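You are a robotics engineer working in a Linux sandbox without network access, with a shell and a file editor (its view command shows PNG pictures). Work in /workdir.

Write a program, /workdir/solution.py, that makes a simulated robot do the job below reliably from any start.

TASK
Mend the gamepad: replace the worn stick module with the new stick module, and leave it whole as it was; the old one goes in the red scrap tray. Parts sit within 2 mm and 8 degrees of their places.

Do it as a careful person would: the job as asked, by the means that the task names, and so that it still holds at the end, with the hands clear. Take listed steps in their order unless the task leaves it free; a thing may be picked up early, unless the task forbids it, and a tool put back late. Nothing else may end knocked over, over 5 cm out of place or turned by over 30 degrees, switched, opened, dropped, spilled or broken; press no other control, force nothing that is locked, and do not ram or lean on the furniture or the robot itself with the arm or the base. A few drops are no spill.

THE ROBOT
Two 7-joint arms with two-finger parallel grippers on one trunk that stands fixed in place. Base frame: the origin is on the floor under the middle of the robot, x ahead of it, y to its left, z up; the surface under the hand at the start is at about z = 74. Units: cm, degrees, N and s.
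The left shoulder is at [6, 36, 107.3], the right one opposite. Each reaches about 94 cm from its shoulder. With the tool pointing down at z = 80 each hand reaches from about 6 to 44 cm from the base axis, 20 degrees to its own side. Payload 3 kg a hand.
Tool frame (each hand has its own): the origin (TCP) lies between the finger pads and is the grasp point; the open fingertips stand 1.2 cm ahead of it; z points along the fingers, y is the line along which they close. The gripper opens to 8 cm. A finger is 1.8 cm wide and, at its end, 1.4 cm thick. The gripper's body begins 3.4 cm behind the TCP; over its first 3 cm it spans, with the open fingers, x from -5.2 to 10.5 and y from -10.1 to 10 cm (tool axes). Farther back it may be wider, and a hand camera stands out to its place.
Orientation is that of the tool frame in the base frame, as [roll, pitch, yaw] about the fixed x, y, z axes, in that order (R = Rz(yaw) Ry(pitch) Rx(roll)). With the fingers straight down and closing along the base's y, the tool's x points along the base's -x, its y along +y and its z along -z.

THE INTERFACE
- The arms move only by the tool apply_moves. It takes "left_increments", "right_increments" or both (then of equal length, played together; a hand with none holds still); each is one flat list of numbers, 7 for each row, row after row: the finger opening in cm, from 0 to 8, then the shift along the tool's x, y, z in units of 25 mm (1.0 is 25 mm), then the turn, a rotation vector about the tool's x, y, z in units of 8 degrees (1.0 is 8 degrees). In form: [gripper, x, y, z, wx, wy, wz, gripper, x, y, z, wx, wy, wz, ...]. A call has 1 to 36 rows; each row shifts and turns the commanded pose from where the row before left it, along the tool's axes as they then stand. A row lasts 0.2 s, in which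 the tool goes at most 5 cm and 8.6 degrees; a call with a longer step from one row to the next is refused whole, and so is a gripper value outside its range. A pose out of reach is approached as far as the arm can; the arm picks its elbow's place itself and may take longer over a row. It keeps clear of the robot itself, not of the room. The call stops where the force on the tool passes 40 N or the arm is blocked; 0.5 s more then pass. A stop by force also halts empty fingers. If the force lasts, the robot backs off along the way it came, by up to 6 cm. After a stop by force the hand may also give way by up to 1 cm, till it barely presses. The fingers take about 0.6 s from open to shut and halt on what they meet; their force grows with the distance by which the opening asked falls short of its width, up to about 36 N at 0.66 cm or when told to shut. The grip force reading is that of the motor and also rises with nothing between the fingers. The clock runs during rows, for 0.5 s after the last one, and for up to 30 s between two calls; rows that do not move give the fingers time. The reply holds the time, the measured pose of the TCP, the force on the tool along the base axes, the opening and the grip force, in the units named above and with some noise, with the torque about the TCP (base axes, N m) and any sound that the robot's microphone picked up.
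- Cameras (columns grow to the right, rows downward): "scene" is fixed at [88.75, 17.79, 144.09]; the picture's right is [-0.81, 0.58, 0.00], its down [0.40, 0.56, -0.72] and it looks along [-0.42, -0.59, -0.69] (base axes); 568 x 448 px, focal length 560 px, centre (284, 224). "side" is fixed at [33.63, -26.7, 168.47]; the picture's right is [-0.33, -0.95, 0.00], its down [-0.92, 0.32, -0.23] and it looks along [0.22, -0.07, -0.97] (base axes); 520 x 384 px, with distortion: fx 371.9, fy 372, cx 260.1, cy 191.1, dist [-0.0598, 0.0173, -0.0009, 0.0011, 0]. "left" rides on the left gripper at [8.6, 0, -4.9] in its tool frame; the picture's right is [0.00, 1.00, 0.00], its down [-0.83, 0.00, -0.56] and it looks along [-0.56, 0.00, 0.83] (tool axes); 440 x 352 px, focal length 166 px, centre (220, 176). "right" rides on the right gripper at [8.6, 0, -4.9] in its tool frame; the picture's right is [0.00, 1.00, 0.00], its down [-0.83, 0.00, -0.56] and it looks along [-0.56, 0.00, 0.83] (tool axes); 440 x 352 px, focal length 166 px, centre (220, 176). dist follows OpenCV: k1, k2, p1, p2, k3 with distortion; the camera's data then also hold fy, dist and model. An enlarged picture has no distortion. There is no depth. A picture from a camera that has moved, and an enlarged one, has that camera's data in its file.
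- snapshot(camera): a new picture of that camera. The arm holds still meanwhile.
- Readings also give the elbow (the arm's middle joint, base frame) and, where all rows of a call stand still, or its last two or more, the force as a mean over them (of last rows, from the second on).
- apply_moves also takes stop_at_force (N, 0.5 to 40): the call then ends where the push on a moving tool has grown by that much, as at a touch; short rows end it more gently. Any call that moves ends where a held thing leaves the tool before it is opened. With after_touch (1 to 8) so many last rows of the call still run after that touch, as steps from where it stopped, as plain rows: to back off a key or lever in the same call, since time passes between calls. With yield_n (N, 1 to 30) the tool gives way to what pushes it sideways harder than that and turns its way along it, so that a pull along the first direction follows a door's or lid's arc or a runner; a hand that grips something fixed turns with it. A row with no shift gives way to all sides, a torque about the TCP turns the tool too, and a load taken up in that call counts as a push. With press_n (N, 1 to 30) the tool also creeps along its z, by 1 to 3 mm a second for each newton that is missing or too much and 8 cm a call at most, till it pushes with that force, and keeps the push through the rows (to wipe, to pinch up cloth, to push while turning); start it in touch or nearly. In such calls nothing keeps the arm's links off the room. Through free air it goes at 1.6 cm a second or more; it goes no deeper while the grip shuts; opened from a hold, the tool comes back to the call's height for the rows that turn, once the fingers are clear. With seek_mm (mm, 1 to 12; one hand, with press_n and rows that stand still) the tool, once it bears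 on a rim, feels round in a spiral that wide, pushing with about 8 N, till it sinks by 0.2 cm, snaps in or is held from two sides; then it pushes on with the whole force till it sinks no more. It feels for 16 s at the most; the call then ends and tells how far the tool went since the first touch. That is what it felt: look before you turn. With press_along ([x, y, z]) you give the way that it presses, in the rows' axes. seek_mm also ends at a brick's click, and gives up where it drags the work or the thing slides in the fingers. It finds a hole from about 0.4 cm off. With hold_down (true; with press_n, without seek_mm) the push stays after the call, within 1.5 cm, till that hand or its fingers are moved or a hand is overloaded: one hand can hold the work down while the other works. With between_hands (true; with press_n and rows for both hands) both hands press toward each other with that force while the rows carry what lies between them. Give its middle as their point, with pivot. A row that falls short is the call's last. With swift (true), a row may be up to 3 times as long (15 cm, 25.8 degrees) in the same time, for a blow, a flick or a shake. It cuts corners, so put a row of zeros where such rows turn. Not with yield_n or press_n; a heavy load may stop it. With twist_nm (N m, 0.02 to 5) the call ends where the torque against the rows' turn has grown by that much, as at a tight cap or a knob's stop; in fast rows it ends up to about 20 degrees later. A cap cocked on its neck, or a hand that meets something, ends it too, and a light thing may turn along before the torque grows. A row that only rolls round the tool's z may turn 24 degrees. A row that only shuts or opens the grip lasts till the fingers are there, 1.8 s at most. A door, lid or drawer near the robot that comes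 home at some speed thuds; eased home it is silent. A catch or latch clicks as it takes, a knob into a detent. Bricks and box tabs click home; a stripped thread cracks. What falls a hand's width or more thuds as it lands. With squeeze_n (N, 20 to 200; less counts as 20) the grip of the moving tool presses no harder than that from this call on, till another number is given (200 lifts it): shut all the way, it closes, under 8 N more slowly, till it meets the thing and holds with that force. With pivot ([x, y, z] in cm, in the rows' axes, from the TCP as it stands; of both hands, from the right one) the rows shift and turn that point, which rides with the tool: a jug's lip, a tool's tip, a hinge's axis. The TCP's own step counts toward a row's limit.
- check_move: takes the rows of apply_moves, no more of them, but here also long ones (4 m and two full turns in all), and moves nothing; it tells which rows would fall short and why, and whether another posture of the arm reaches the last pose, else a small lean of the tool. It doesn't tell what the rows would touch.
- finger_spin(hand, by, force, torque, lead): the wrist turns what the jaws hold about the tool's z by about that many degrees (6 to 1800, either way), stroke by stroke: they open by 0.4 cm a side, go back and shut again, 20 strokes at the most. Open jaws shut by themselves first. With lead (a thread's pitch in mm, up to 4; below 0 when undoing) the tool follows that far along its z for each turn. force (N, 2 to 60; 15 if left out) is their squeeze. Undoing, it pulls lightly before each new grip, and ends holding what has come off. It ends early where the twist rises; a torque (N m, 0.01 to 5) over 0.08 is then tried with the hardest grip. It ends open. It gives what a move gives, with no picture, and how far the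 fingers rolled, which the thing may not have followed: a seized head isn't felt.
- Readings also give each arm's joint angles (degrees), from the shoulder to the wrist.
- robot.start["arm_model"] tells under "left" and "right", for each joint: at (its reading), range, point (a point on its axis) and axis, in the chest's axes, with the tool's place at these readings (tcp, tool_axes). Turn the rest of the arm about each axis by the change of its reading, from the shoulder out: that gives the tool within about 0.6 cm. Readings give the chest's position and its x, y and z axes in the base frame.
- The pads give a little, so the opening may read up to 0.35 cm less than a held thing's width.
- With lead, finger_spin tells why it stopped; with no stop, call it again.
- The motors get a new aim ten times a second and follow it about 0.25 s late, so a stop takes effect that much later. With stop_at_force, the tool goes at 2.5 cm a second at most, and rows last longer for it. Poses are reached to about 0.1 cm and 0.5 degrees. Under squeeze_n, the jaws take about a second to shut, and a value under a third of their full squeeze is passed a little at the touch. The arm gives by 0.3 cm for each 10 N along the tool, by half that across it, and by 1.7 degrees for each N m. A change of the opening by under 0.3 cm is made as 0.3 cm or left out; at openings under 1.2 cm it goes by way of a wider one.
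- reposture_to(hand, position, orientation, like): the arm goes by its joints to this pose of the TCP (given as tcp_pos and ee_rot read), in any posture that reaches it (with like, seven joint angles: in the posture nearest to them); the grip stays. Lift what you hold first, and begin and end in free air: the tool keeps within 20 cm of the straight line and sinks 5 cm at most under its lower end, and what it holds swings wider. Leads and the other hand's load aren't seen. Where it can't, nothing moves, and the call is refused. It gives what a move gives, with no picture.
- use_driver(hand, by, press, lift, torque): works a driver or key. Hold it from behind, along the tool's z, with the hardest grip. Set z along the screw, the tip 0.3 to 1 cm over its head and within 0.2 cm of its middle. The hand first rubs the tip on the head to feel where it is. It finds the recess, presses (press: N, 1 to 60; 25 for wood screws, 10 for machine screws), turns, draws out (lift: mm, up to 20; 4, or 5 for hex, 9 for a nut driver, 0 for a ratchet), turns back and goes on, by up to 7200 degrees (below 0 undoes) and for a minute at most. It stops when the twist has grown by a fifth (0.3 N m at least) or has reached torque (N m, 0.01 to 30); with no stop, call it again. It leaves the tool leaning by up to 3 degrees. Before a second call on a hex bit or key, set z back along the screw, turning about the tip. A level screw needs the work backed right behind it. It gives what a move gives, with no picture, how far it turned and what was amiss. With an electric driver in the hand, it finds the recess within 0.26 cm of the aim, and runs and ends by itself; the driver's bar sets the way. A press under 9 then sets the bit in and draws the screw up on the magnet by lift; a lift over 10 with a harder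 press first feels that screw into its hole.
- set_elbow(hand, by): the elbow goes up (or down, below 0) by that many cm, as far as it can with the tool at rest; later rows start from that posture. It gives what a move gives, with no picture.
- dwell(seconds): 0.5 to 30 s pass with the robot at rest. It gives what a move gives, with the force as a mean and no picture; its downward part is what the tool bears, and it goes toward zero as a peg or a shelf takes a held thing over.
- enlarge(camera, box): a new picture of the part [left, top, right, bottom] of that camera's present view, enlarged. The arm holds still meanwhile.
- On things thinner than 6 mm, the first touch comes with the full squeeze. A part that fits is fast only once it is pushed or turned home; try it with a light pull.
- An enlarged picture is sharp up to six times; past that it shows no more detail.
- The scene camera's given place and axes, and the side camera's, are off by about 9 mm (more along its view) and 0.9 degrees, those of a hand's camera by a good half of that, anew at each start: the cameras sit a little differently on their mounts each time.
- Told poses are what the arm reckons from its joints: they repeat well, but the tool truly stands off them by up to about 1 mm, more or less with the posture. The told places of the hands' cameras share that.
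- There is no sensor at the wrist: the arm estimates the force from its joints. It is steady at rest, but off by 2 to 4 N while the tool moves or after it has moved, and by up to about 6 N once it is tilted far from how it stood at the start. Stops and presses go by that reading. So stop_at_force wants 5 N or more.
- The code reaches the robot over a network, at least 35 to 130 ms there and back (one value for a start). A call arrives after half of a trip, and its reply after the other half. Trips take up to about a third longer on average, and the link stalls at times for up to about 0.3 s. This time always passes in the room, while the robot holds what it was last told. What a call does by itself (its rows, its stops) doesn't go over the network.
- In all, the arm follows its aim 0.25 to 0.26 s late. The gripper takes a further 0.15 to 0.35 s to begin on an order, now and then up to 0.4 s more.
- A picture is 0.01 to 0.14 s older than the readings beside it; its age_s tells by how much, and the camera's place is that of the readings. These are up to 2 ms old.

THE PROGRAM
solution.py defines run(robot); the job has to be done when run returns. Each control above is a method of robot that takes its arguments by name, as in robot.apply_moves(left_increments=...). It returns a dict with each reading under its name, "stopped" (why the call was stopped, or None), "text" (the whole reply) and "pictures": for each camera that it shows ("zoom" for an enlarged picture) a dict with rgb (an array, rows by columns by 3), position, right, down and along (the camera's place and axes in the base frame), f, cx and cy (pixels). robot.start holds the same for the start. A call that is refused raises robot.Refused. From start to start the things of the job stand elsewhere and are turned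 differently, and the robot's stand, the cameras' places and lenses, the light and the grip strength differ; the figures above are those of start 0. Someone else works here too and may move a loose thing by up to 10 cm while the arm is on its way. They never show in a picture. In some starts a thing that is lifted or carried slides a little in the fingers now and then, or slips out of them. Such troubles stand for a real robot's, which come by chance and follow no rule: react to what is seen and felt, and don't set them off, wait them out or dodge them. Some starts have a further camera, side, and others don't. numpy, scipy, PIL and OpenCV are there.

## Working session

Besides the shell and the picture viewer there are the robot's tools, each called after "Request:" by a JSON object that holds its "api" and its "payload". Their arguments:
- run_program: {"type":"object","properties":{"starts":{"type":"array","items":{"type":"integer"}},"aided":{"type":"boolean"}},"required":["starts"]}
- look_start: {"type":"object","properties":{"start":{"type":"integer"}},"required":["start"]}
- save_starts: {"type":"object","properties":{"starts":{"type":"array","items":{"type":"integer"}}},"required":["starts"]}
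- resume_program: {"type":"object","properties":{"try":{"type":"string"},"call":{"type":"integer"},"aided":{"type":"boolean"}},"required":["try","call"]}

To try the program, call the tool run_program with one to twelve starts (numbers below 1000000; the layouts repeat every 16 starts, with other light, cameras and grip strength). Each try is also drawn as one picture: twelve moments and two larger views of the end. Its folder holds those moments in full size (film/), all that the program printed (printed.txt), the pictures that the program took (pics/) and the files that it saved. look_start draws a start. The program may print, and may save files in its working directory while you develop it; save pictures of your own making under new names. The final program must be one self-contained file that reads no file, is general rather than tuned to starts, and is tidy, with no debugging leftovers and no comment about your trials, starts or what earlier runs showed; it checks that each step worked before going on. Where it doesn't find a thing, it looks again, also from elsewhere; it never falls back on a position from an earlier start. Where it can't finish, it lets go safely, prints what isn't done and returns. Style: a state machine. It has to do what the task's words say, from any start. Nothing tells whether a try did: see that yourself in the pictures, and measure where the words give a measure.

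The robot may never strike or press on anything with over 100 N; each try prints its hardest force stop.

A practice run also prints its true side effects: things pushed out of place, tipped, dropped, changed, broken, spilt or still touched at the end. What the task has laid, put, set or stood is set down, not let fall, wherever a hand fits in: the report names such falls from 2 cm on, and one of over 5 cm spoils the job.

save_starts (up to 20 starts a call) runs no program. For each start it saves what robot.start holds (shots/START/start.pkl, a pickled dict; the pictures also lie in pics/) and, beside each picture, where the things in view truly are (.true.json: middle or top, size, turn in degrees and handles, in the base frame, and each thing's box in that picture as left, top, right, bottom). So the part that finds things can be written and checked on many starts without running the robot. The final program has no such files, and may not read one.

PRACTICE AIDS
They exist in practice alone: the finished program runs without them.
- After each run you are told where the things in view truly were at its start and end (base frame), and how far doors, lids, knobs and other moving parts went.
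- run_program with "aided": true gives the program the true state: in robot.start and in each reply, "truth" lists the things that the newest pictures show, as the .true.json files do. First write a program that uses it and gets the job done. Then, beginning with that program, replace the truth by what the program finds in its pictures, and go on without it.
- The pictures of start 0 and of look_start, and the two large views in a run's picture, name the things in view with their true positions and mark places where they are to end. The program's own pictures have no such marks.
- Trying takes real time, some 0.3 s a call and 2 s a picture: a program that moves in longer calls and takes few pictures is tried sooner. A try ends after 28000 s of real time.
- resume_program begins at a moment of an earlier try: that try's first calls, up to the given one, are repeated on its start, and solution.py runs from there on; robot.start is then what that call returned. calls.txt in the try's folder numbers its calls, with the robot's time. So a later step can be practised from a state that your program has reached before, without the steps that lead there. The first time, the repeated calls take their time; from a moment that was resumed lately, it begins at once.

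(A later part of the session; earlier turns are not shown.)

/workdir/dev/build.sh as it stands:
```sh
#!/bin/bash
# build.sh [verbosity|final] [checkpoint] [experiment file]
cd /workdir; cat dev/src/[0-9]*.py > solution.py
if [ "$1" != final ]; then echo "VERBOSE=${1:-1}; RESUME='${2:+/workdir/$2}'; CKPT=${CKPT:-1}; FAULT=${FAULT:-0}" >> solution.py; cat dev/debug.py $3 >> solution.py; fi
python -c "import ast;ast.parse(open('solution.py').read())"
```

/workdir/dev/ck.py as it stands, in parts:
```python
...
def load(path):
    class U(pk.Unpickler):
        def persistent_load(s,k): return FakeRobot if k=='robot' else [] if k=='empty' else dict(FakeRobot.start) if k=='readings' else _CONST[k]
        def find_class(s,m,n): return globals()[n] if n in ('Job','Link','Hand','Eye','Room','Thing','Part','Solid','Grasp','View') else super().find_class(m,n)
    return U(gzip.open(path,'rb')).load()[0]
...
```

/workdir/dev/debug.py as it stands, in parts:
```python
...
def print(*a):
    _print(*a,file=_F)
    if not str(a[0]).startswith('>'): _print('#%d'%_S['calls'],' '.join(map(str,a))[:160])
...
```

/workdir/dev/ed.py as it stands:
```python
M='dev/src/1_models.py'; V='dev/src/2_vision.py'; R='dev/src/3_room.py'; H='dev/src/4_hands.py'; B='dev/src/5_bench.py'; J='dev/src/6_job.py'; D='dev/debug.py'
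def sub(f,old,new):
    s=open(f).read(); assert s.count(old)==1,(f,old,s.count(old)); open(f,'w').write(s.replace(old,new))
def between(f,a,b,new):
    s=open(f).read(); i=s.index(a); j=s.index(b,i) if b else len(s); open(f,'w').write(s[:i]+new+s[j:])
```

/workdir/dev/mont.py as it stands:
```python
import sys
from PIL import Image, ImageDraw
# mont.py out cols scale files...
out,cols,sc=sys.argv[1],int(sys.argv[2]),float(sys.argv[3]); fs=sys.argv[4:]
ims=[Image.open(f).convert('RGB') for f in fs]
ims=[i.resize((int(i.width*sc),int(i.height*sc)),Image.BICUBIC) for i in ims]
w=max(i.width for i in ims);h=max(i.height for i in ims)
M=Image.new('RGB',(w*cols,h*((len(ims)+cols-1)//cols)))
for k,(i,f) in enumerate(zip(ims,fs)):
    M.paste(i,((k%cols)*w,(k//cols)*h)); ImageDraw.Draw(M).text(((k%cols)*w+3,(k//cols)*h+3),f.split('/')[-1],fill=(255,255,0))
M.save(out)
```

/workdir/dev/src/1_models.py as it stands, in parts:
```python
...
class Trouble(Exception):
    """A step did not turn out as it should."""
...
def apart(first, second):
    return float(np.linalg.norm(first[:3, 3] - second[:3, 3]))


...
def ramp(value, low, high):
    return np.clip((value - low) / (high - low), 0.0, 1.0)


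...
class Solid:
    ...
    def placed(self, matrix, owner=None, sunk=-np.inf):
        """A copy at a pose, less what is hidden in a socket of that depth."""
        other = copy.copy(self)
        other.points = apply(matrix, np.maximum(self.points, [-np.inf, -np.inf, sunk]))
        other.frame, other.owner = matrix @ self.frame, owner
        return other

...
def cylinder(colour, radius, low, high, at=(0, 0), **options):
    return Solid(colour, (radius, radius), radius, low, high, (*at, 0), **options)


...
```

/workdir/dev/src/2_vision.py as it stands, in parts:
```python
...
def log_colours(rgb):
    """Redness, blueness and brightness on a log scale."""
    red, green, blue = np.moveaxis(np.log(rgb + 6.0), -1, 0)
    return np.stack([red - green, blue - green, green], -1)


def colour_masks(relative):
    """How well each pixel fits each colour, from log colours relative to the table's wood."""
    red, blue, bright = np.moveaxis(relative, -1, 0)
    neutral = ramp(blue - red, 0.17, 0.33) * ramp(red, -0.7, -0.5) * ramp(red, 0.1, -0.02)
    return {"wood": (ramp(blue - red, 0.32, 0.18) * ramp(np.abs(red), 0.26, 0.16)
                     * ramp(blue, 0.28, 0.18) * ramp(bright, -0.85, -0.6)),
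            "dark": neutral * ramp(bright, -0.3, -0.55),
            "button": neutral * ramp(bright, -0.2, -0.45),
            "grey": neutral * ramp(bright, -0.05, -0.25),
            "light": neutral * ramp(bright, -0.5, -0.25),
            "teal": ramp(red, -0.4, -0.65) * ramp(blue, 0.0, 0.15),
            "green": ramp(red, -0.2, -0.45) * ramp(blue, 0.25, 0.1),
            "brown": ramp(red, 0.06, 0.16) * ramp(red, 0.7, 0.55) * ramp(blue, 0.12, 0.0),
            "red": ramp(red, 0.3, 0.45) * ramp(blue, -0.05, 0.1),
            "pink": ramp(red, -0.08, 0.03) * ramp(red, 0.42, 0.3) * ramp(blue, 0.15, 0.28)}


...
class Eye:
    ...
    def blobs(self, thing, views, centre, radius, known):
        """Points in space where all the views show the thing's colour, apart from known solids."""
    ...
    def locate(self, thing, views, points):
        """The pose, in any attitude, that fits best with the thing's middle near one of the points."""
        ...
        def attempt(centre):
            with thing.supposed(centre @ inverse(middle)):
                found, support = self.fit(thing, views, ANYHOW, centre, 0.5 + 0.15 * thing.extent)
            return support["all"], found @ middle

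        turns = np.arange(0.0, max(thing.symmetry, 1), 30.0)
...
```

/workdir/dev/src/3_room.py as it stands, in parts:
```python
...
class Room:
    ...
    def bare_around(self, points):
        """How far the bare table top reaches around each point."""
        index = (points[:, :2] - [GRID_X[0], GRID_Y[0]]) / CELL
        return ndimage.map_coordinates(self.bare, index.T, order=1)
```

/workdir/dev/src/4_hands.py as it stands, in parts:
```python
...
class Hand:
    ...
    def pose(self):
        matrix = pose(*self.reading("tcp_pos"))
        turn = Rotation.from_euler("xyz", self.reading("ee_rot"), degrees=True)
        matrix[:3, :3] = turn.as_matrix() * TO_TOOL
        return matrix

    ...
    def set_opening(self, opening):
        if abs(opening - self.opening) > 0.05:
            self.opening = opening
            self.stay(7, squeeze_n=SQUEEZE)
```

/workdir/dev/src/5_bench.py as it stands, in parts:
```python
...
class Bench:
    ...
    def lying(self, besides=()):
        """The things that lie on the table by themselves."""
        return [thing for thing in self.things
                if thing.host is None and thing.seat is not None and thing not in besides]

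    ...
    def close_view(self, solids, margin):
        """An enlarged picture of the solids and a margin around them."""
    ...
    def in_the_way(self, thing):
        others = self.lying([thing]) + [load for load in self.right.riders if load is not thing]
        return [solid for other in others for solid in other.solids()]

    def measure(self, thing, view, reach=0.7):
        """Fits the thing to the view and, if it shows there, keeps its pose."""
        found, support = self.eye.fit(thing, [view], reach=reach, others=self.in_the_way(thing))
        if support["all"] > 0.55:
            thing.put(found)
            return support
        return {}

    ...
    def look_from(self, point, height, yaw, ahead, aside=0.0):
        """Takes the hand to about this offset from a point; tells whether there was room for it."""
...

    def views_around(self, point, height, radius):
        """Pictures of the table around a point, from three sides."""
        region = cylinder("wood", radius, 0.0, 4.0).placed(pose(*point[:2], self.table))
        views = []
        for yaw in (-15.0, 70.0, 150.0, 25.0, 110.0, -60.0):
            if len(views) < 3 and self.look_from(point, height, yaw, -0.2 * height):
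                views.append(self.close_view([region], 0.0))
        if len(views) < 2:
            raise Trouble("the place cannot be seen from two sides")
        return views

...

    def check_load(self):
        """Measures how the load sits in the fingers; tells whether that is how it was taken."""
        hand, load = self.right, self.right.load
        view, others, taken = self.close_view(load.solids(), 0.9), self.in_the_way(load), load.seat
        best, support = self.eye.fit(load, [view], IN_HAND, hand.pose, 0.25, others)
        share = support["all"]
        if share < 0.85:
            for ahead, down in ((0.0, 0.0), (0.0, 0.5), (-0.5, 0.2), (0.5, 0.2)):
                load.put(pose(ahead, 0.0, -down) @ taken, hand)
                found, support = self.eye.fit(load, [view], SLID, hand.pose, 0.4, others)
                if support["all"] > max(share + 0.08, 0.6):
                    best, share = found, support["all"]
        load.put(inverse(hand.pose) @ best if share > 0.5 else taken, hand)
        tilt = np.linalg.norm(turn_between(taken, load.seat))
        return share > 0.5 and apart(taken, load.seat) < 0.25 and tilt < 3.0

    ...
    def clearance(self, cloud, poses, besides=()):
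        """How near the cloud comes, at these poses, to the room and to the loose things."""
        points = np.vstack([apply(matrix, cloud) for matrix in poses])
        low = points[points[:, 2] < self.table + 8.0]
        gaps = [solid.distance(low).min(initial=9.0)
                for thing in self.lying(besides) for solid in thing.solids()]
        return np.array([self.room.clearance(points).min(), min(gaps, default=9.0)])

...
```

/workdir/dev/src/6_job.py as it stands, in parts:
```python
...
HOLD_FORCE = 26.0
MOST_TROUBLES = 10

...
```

```bash
cd /workdir; ls runs/055_start49 | tail -30; tail -30 runs/055_start49/log.txt | cut -c1-220; cat dev/ck.py
```

```text
f299_left_cap.jpg
f300_locate.jpg
f301_gamepad.jpg
f302_holder.jpg
f303_scrap_tray.jpg
f304_right_cap.jpg
f305_left_cap.jpg
f306_gamepad.jpg
f307_holder.jpg
f308_scrap_tray.jpg
f309_right_cap.jpg
f310_left_cap.jpg
f311_locate.jpg
f312_gamepad.jpg
f313_holder.jpg
f314_scrap_tray.jpg
f315_right_cap.jpg
f316_left_cap.jpg
f317_gamepad.jpg
f318_holder.jpg
f319_scrap_tray.jpg
f320_right_cap.jpg
f321_left_cap.jpg
f322_locate.jpg
film
film.png
log.txt
pics
printed.txt
solution.py
   f305 fit left cap (50.29 -29.07 74.05 y-92.9 t0.0) d [-0.01  0.08  0.  ] [0. 0. 0.] left  0.64 all 0.23 T[-0.1 -0.   0. ] y-93.0 t0 
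   blobs [ 82.86 -21.52  76.08] [56.81 -1.93 78.7 ] [73.27 -2.7  75.03]
   f306 fit gamepad (59.60 -28.99 74.05 y-93.6 t0.0) d [-0.  0.  0.] [0. 0. 0.] all 0.00 T[ 0. -0.  1.] y-94.0 t0 
   f307 fit holder (74.26 -14.15 74.05 y-85.6 t0.0) d [0. 0. 0.] [0. 0. 0.] all 0.00 T- 
   f308 fit scrap tray (54.81 -9.43 74.05 y-90.1 t0.0) d [-0.02 -0.    0.  ] [0.  0.  0.3] scrap 0.96 all 0.62 T[ 0.2 -0.1  0.1] y-90.0 t0 
   f309 fit right cap (66.50 -40.47 74.05 y-93.1 t0.0) d [0. 0. 0.] [0. 0. 0.] all 0.00 T[ 0. -0.  0.] y-93.0 t0 
   f310 fit left cap (50.21 -29.08 74.05 y-92.9 t0.0) d [ 0. -0.  0.] [0. 0. 0.] all 0.00 T[-0. -0.  0.] y-93.0 t0 
   blobs [56.6   1.83 75.2 ] [55.12  1.79 77.77]
   f311 LOCATE direction disc [[55.12  1.79 77.77]] (55.15 2.55 77.44 y-24.8 t4.3) 0.61 T[  1.  -26.4  -0.8] y-130.0 t28 cpu 1
   seek the place cannot be seen from two sides
> recover direction disc #1879 t2687 elb 13
> seek direction disc #1880 t2691 elb 13
   f312 fit gamepad (59.58 -29.00 74.05 y-93.7 t0.0) d [ 0.01 -0.01  0.  ] [ 0.  0. -0.] facep 0.72 gamep 0.93 all 0.77 T[ 0. -0.  1.] y-94.0 t0 
   f313 fit holder (74.27 -14.20 74.05 y-85.7 t0.0) d [0.05 0.01 0.  ] [ 0.   0.  -0.1] holde 0.65 all 0.65 T[-0.1 -0.  -0.4] y-86.0 t0 
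   f314 fit scrap tray (55.18 -9.62 74.05 y-89.6 t0.0) d [0.18 0.37 0.  ] [0.  0.  0.5] scrap 0.51 all 0.51 T[-0.2  0.1  0.1] y-90.0 t0 
   f315 fit right cap (66.49 -40.48 74.05 y-93.1 t0.0) d [ 0.01 -0.01  0.  ] [0. 0. 0.] right 0.91 all 0.50 T[ 0. -0.  0.] y-93.0 t0 
   f316 fit left cap (50.29 -29.06 74.05 y-92.9 t0.0) d [-0.02  0.08  0.  ] [0. 0. 0.] left  0.64 all 0.23 T[-0.1 -0.   0. ] y-93.0 t0 
   blobs [ 82.93 -21.38  76.16] [56.85 -1.8  78.59] [73.51 -2.55 74.64]
   f317 fit gamepad (59.58 -29.00 74.05 y-93.7 t0.0) d [0. 0. 0.] [0. 0. 0.] all 0.00 T[ 0. -0.  1.] y-94.0 t0 
   f318 fit holder (74.27 -14.20 74.05 y-85.7 t0.0) d [0. 0. 0.] [0. 0. 0.] all 0.00 T- 
   f319 fit scrap tray (55.05 -9.46 74.05 y-90.7 t0.0) d [0.03 0.24 0.  ] [ 0.   0.  -0.6] scrap 0.96 all 0.57 T[-0.1 -0.   0.1] y-90.0 t0 
   f320 fit right cap (66.50 -40.47 74.05 y-93.1 t0.0) d [0. 0. 0.] [0. 0. 0.] all 0.00 T[ 0. -0.  0.] y-93.0 t0 
   f321 fit left cap (50.21 -29.08 74.05 y-92.9 t0.0) d [ 0. -0.  0.] [0. 0. 0.] all 0.00 T[-0. -0.  0.] y-93.0 t0 
   blobs [56.76  1.9  75.25] [54.57  1.99 77.87]
   f322 LOCATE direction disc [[54.57  1.99 77.87]] (54.80 2.65 78.74 y-176.8 t77.6) 0.72 T[  1.7 -26.4  -1.7] y-130.0 t28 cpu 1
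> rescue direction disc #1913 t2735 elb 13
   GRIP [ 56  30 -18 124 -26  11  64] direction disc hand (53.93 2.61 79.60 y3.2 t22.6) rel (-0.66 0.00 1.04 y180.0 t55.0) w 2.3 spare 1.34
   rescue the fingers did not close on the direction disc
  -> reco seek reco seek reco seek reco seek resc calls 156 (54.80 2.65 78.74 y-176.8 t77.6) []
FAILED
import glob,os,sys
os.chdir('/workdir')
src=''.join(open(f).read() for f in sorted(glob.glob('dev/src/[0-9]*.py')))
os.makedirs('/tmp/ckw',exist_ok=True); os.chdir('/tmp/ckw')
exec(src+"VERBOSE=0; RESUME=''; CKPT=0; FAULT=0\n"+open('/workdir/dev/debug.py').read().replace("_sys.modules[Job.__module__]=m","_sys.modules[Job.__module__]=m; _sys.modules['solution']=m"))
os.chdir('/workdir'); print=_print
import pickle as pk,gzip
class FakeRobot:
    start=pk.load(open('shots/0/start.pkl','rb'))
def load(path):
    class U(pk.Unpickler):
        def persistent_load(s,k): return FakeRobot if k=='robot' else [] if k=='empty' else dict(FakeRobot.start) if k=='readings' else _CONST[k]
        def find_class(s,m,n): return globals()[n] if n in ('Job','Link','Hand','Eye','Room','Thing','Part','Solid','Grasp','View') else super().find_class(m,n)
    return U(gzip.open(path,'rb')).load()[0]
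def draw(job,marks=(),k=8):
    h=np.minimum(job.room.height,28); im=np.zeros((*h.shape,3),'u1'); im[:]=(255-h*7)[...,None]; im[job.room.bare>0]=(200,235,255)
    im=cv2.resize(im,None,fx=k*CELL,fy=k*CELL,interpolation=cv2.INTER_NEAREST)
    def px(p): p=np.atleast_2d(p); return np.c_[(p[:,1]-GRID_Y[0])*k,(p[:,0]-GRID_X[0])*k].astype(np.int32)
    for t in job.lying():
        for s in t.solids(): cv2.polylines(im,[px(s.points[:32])],True,(0,0,0),1)
    for p,c in marks: cv2.circle(im,tuple(int(v) for v in px(p)[0]),2,c,-1)
    for x in range(20,100,10): cv2.line(im,(0,int((x-GRID_X[0])*k)),(12,int((x-GRID_X[0])*k)),(0,0,255))
    im=im[::-1,::-1][int(10*k):int(83*k),int(20*k):int(100*k)].copy()
    return im
```

```bash
cd /workdir; ls runs/055_start49/pics | tail -24; grep -n "DROP\|->" runs/055_start49/printed.txt
```

```text
876_scene.json
876_scene.png
883_right.json
883_right.png
891_zoom.json
891_zoom.png
905_scene.json
905_scene.png
915_zoom.json
915_zoom.png
919_zoom.json
919_zoom.png
923_zoom.json
923_zoom.png
930_zoom.json
930_zoom.png
935_zoom.json
935_zoom.png
941_zoom.json
941_zoom.png
989_zoom.json
989_zoom.png
995_zoom.json
995_zoom.png
1:#503 DROP direction disc []
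3:#537   -> reco seek calls 34 (61.69 -11.82 74.05 y-94.2 t0.0) [([61.7, -11.8, 74.4], 0)]
4:#573 DROP direction disc [([65.4, -23.3, 74.4], 0)]
6:#613   -> reco seek calls 40 (65.47 -23.28 74.05 y-135.2 t0.0) [([65.4, -23.3, 74.4], 0)]
7:#643 DROP direction disc []
9:#815   -> reco seek resc seek resc seek calls 172 (45.72 -12.76 74.05 y-59.9 t0.0) [([45.7, -12.8, 74.4], 0)]
10:#844 DROP direction disc [([57.3, -16.9, 74.4], 180)]
12:#1026   -> reco seek resc seek resc seek calls 182 (45.44 -20.97 74.05 y-45.1 t0.0) [([45.4, -21.0, 74.4], 0)]
13:#1056 DROP direction disc [([58.6, -24.6, 77.6], 0)]
16:#1189   -> reco seek resc reco seek resc seek calls 133 (63.20 -15.62 74.05 y-35.0 t0.0) [([63.2, -15.6, 74.4], 0)]
17:#1218 DROP direction disc [([65.7, -16.0, 74.4], 180)]
19:#1401   -> reco seek resc seek resc seek calls 183 (46.28 -23.98 74.05 y0.0 t0.0) [([46.3, -24.0, 74.4], 0)]
20:#1435 DROP direction disc [([49.2, -25.7, 74.4], 180)]
23:#1741   -> reco seek resc seek resc reco seek resc seek resc seek calls 306 (45.99 -21.72 74.05 y0.1 t0.0) [([46.0, -21.7, 74.4], 0)]
24:#1777 DROP direction disc [([56.1, -23.8, 77.1], 28)]
30:#1933   -> reco seek reco seek reco seek reco seek resc calls 156 (54.80 2.65 78.74 y-176.8 t77.6) []
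```

```bash
cd /workdir; ls runs/055_start49/pics/*zoom.png | sort -t/ -k4 -n | tail -45 | head -14; f=$(ls runs/055_start49/pics/*zoom.png | sort -t/ -k4 -n | awk -F/ '{n=$4+0; if(n>1780 && n<1830) print}'); python dev/mont.py dev/o.png 3 1.0 $f; echo $f
```

```text
runs/055_start49/pics/1589_zoom.png
runs/055_start49/pics/1595_zoom.png
runs/055_start49/pics/1631_zoom.png
runs/055_start49/pics/1637_zoom.png
runs/055_start49/pics/1642_zoom.png
runs/055_start49/pics/1650_zoom.png
runs/055_start49/pics/1655_zoom.png
runs/055_start49/pics/1662_zoom.png
runs/055_start49/pics/1714_zoom.png
runs/055_start49/pics/1719_zoom.png
runs/055_start49/pics/1724_zoom.png
runs/055_start49/pics/1732_zoom.png
runs/055_start49/pics/1736_zoom.png
runs/055_start49/pics/1741_zoom.png
runs/055_start49/pics/1782_zoom.png runs/055_start49/pics/1788_zoom.png runs/055_start49/pics/1793_zoom.png runs/055_start49/pics/1801_zoom.png runs/055_start49/pics/1806_zoom.png runs/055_start49/pics/1811_zoom.png
```

View /workdir/dev/o.png

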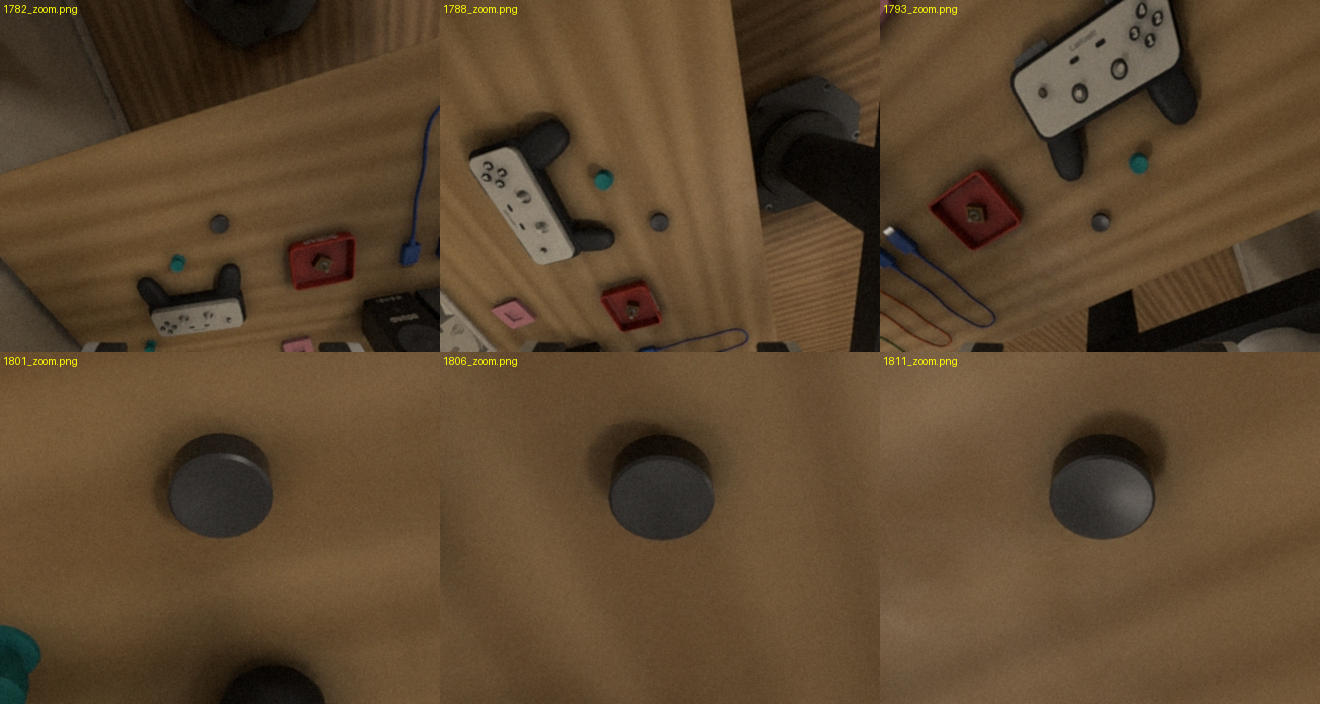

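```bash
cd /workdir; f=$(ls runs/055_start49/pics/*zoom.png | sort -t/ -k4 -n | awk -F/ '{n=$4+0; if(n>1830) print}' | head -12); python dev/mont.py dev/o.png 4 0.9 $f; echo $f
```

```text
runs/055_start49/pics/1831_zoom.png runs/055_start49/pics/1858_zoom.png runs/055_start49/pics/1862_zoom.png runs/055_start49/pics/1867_zoom.png runs/055_start49/pics/1874_zoom.png runs/055_start49/pics/1880_zoom.png runs/055_start49/pics/1887_zoom.png runs/055_start49/pics/1895_zoom.png runs/055_start49/pics/1899_zoom.png runs/055_start49/pics/1903_zoom.png runs/055_start49/pics/1909_zoom.png runs/055_start49/pics/1914_zoom.png
```

View /workdir/dev/o.png

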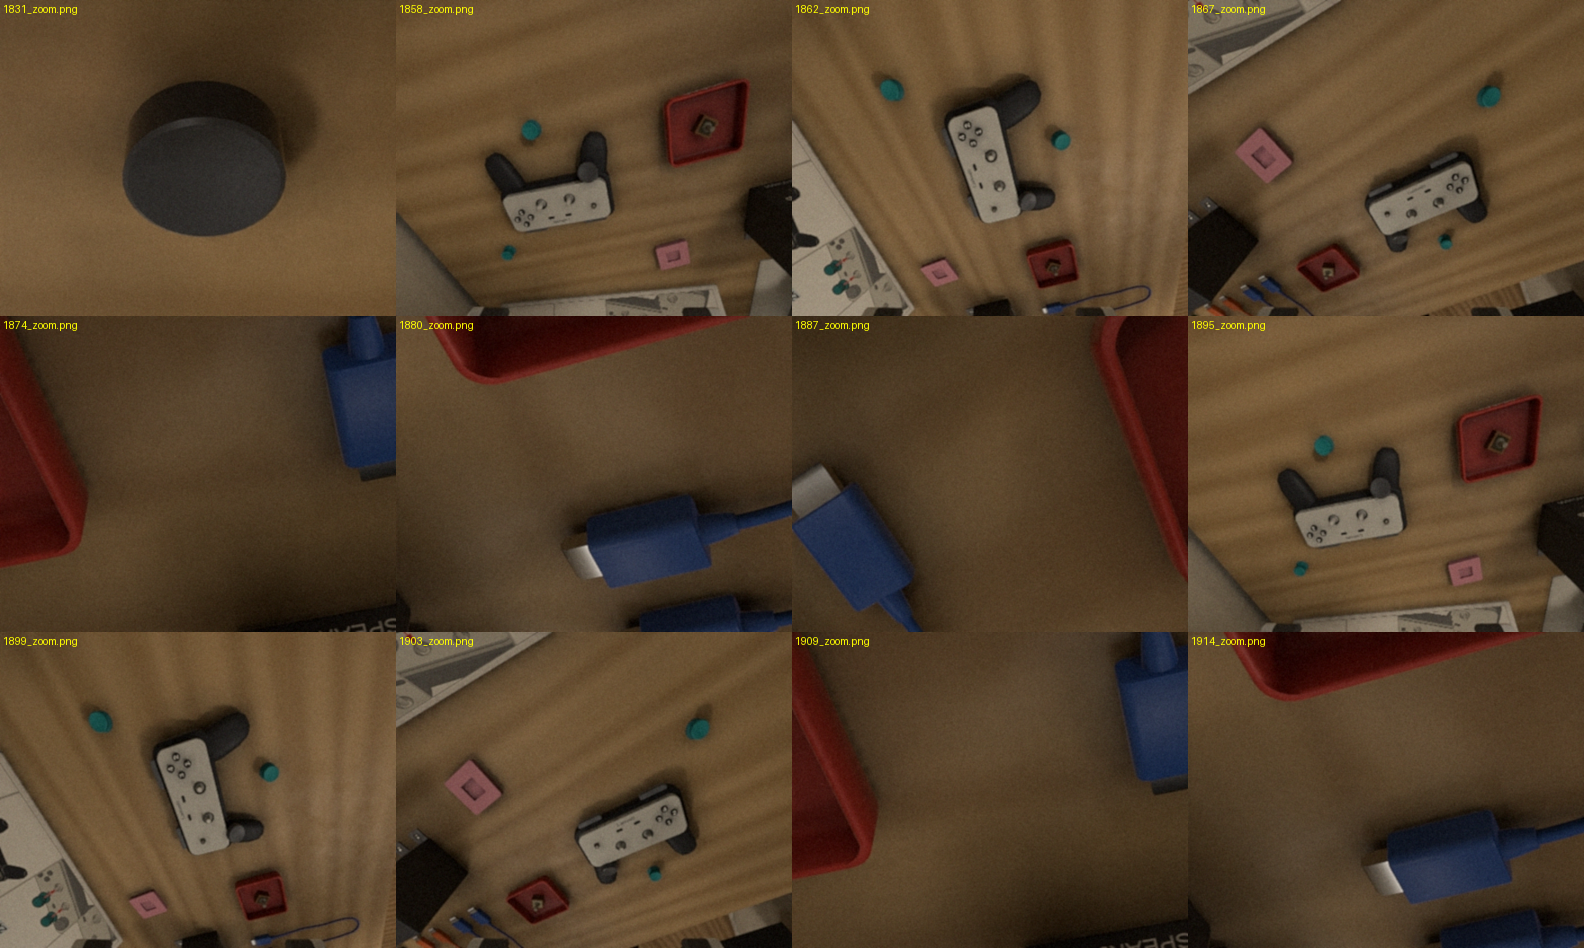

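```bash
cd /workdir; cat > /tmp/m.py <<'E'
import cv2,numpy as np
def lc(f,x,y,r=2):
    im=cv2.imread(f)[...,::-1].astype(float)[y-r:y+r+1,x-r:x+r+1].reshape(-1,3).mean(0)
    R,G,B=np.log(im+6); return np.array([R-G,B-G,G])
P='runs/055_start49/pics/'
k=1/0.9
w=lc(P+'1858_zoom.png',200,60,20); print('wood',w.round(2))
for n,f,x,y in [('disc','1858',(588-396)*k,172*k),('handle','1858',(594-396)*k,145*k),('handle2','1858',(500-396)*k,168*k),('disc','1862',(1028-792)*k,195*k),('handle','1862',(1044-792)*k,197*k),('handle2','1862',(1020-792)*k,97*k),('disc','1867',(1398-1188)*k,240*k),('handle2','1867',(1475-1188)*k,210*k),('plug','1880',(650-396)*k,(540-316)*k),('plug','1874',365*k,(410-316)*k),('disc','1831',205*k,175*k),('discside','1831',205*k,100*k),('box','1858',(775-396)*k,215*k)]:
    print(n,f,(lc(P+f+'_zoom.png',int(x),int(y))-w).round(2))
E
python /tmp/m.py
```

```text
wood [ 0.26 -0.43  4.5 ]
disc 1858 [-0.21  0.37 -0.58]
handle 1858 [-0.21  0.36 -0.79]
handle2 1858 [-0.22  0.33 -1.04]
disc 1862 [-0.17  0.33 -0.5 ]
handle 1862 [-0.19  0.37 -0.7 ]
handle2 1862 [-0.17  0.35 -0.93]
disc 1867 [-0.2   0.35 -0.49]
handle2 1867 [-0.18  0.35 -1.09]
plug 1880 [-0.47  0.84 -0.56]
plug 1874 [-0.42  0.76 -0.44]
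disc 1831 [-0.23  0.36 -0.58]
discside 1831 [-0.11  0.18 -1.35]
box 1858 [-0.04  0.05 -1.49]
```

```bash
cd /workdir; for d in runs/03[6-9]_* runs/04[0-6]_*; do if [ -f $d/log.txt ]; then n=$(grep -c "slipped\|shifted\|FAULT" $d/log.txt); echo "$d $n $(grep -h 'slipped\|shifted\|FAULT' $d/log.txt | cut -c1-50 | tr '\n' '|')"; fi; done | awk '$2>0' | cut -c1-330; ls -d runs/03[6-9]_* runs/04[0-6]_* | wc -l
```

```text
runs/041_start43 1 fit: the faceplate has shifted in the fingers|
runs/041_start47 1 fit: the faceplate has shifted in the fingers|
runs/046_start48 3 FAULT faceplate (50.32 -28.31 78.61 y-103.4 t0.3) |FAULT direction disc (49.84 -15.27 73.98 y-148.3 t|take_up: the direction disc has slipped|
runs/046_start49 3 FAULT new module (74.35 -14.17 75.82 y-85.2 t0.4) |park: the new module has slipped|FAULT faceplate (59.51 -29.42 78.68 y-92.9 t0.5) p|
runs/046_start50 3 FAULT faceplate (61.71 -32.47 78.66 y-107.9 t0.2) |FAULT direction disc (63.92 -28.08 78.76 y-108.5 t|fit: the direction disc has slipped|
runs/046_start51 3 FAULT faceplate (67.51 -37.79 75.30 y-100.6 t0.0) |fit: the faceplate has slipped|FAULT faceplate (57.14 -36.27 78.63 y-101.4 t0.4) |
runs/046_start52 2 FAULT worn module (50.06 -34.57 77.41 y-90.4 t0.1)|scrap: the worn module has slipped|
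runs/046_start53 2 FAULT direction disc (51.98 -36.02 78.18 y-92.0 t0|withdraw: the direction disc has slipped|
41
```

```bash
cd /workdir; for d in runs/0[0-4][0-9]_*; do if [ -f $d/printed.txt ]; then s=$(grep -h -i "slip\|shifted\|LOST\|left the\|FAULT" $d/printed.txt | cut -c1-70 | head -6 | tr '\n' '|'); [ -n "$s" ] && echo "$d $s"; fi; done | cut -c1-400 | head -40
```

```text
runs/034_start5 #71 park: the right hand was stopped: stopped in row 4 (right hand): t|
runs/039_start15 #228 scrap: the right hand was stopped: stopped in row 8 (right hand):|
runs/041_start36 #268 LOST new module (50.28 -34.83 77.26 y-90.7 t0.2) pad (50.99 -36.5|
runs/041_start43 #318 fit: the faceplate has shifted in the fingers|
runs/041_start47 #328 fit: the faceplate has shifted in the fingers|#363 LOST faceplate (53.24 -32.62 79.09 y-91.4 t0.2) pad (53.21 -32.60|
runs/043_start47 #364 recover: the right hand was stopped in row 1 (right hand): the he|#364 LOST faceplate (53.23 -32.64 77.90 y-91.4 t0.2) pad (53.21 -32.60|
runs/046_start48 #344 FAULT faceplate (50.32 -28.31 78.61 y-103.4 t0.3) pad (50.35 -28.|#352 LOST faceplate (50.42 -28.04 76.99 y-104.1 t0.6) pad (50.35 -28.2|#525 FAULT direction disc (49.84 -15.27 73.98 y-148.3 t0.0) pad (50.48|#527 take_up: the direction disc has slipped|#527 LOST direction disc (49.84 -15.25 75.19 y-148.3 t0.0) pad (50.48 |
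runs/046_start49 #266 FAULT new module (74.35 -14.17 75.82 y-85.2 t0.4) pad (59.98 -29.|#268 park: the new module has slipped|#268 LOST new module (68.31 -18.70 75.79 y-93.7 t0.3) pad (59.98 -29.6|#361 FAULT faceplate (59.51 -29.42 78.68 y-92.9 t0.5) pad (59.50 -29.3|#367 LOST faceplate (59.76 -29.16 77.05 y-93.2 t0.4) pad (59.50 -29.37|
runs/046_start50 #308 FAULT faceplate (61.71 -32.47 78.66 y-107.9 t0.2) pad (61.70 -32.|#313 LOST faceplate (61.80 -32.82 77.13 y-108.8 t0.3) pad (61.70 -32.4|#450 FAULT direction disc (63.92 -28.08 78.76 y-108.5 t0.5) pad (61.73|#452 fit: the direction disc has slipped|#452 LOST direction disc (63.85 -28.29 78.21 y-108.9 t0.0) pad (61.73 |
runs/046_start51 #358 FAULT faceplate (67.51 -37.79 75.30 y-100.6 t0.0) pad (57.12 -36.|#360 fit: the faceplate has slipped|#360 LOST faceplate (67.57 -37.76 79.09 y-100.6 t0.0) pad (57.12 -36.2|#408 fit: the right hand was stopped in row 2 (right hand): the held t|#408 LOST faceplate (67.63 -37.84 79.19 y-101.2 t0.1) pad (57.11 -36.2|#462 FAULT faceplate (57.14 -36.27 78.63 y-101.4 t0.4) pad (57.
runs/046_start52 #235 FAULT worn module (50.06 -34.57 77.41 y-90.4 t0.1) pad (50.97 -36|#237 scrap: the worn module has slipped|#237 LOST worn module (47.76 -23.09 77.40 y-90.5 t0.1) pad (50.97 -36.|
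runs/046_start53 #380 FAULT direction disc (51.98 -36.02 78.18 y-92.0 t0.4) pad (51.18 |#386 LOST direction disc (52.34 -35.85 78.01 y-90.9 t0.3) pad (51.18 -|#473 withdraw: the direction disc has slipped|
runs/047_start49 #501 LOST right cap (63.62 -35.17 79.86 y-93.6 t0.4) pad (59.62 -29.01|
runs/048_start49 #501 LOST right cap (63.61 -35.18 79.88 y-93.7 t0.3) pad (59.62 -29.01|
```

```bash
cd /workdir; cat > /tmp/e.py <<'E'
exec(open('dev/ed.py').read())
sub(V,'''    neutral = ramp(blue - red, 0.17, 0.33) * ramp(red, -0.7, -0.5) * ramp(red, 0.1, -0.02)
''','''    neutral = (ramp(blue - red, 0.17, 0.33) * ramp(blue - red, 1.15, 0.95)
               * ramp(red, -0.7, -0.5) * ramp(red, 0.1, -0.02))
''')
between(B,'    def views_around(','    def check_load(','''    def sight(self, part, around, height, radius):
        """Views of the table around a point, and the places in them that show the part's colour."""
        region, views = cylinder("wood", radius, 0.0, 4.0).placed(pose(*around[:2], self.table)), []
        for yaw in (-15.0, 70.0, 150.0, 25.0, 110.0, -60.0):
            if len(views) < 3 and self.look_from(around, height, yaw, -0.2 * height):
                views.append(self.close_view([region], 0.0))
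        if len(views) < 2:
            return views, []
        for thing in self.lying([part]):
            self.measure(thing, views[-1])
        points = self.eye.blobs(part, views, [*around[:2], self.table], radius + 1.0,
                                self.in_the_way(part))
        points = [point for point in points if self.room.clearance(point[None])[0] > 0.0]
        return views, sorted(points, key=lambda point: np.hypot(*(point - around)[:2])
                             + 20.0 * (self.room.bare_around(point[None])[0] == 0.0))

    def hunt(self, part):
        """The pose of a fallen part: its colour is looked for, then its shape is fitted from near."""
        self.right.set_opening(8.0)
        last, best = part.pose[:3, 3], (None, 0.55)
        middle = np.array([self.room.edge + 24.0, self.room.wall + 30.0, self.table])
        for region in ((last, 24.0, 22.0), (middle, 32.0, 36.0)):
            for point in [*self.sight(part, *region)[1][:3], last]:
                views, near = self.sight(part, point, 9.0 + part.extent, part.extent + 2.0)
                if near:
                    best = max(best, self.eye.locate(part, views, near[:2]), key=lambda tried: tried[1])
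                if best[1] > 0.7:
                    break
            if best[0] is not None:
                return best[0]
        raise Trouble(f"the {part.name} has not turned up")

''')
sub(V,'''            return support["all"], found @ middle
''','''            return support["all"] * (apart(found @ middle, centre) < thing.extent), found @ middle
''')
sub(J,'MOST_TROUBLES = 10','MOST_TROUBLES = 25')
E
python /tmp/e.py; grep -n "blue - red" dev/cols.py | head -3; dev/build.sh 1
```

```text
(no output)
```

```bash
cd /workdir; cat > /tmp/w.py <<'E'
exec(open('/workdir/dev/ck.py').read())
out=[]
for d in sorted(glob.glob('runs/03[6-9]_*')+glob.glob('runs/04[16]_*')):
    c=sorted(glob.glob(d+'/ck_*.pkl'))
    if len(c)<3: continue
    j=load(c[2]); fs=sorted(glob.glob(d+'/f00[4-6]_gamepad.jpg'))
    im=cv2.imread(fs[-1])[...,::-1].astype('f4')/1.25; r=log_colours(cv2.blur(im,(9,9)))-j.eye.wood
    m=(r[...,1]-r[...,0]>0.25)&(r[...,0]>-0.5)&(r[...,0]<0)
    out.append('%s %.2f/%.2f'%(d[-7:],j.eye.wood[0]-j.eye.wood[1],np.percentile((r[...,1]-r[...,0])[m],90)))
print(' | '.join(out))
E
python /tmp/w.py
```

```text
_start1 0.64/0.53 | _start2 0.56/0.54 | _start3 0.60/0.56 | _start4 0.63/0.54 | _start5 0.71/0.54 | _start6 0.82/0.52 | start10 0.64/0.53 | start11 0.69/0.56 | start12 0.64/0.53 | start13 0.59/0.55 | start14 0.61/0.57 | start15 0.72/0.53 | _start6 0.82/0.52 | _start7 0.66/0.53 | _start8 0.67/0.56 | _start9 0.62/0.50 | start32 0.58/0.54 | start33 0.64/0.55 | start34 0.65/0.54 | start35 0.65/0.56 | start36 0.51/0.55 | start37 0.65/0.54 | start41 0.55/0.52 | start42 0.78/0.54 | start43 0.60/0.54 | start44 0.75/0.56 | start46 0.63/0.57 | start47 0.62/0.51 | start48 0.59/0.53 | start49 0.66/0.53 | start50 0.66/0.55 | start51 0.66/0.54 | start52 0.64/0.53 | start53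 0.54/0.56
```

```bash
cd /workdir; sed -i 's/ramp(blue - red, 1.15, 0.95)/ramp(blue - red, 1.0, 0.8)/' dev/src/2_vision.py; dev/build.sh 1
```

```text
(no output)
```

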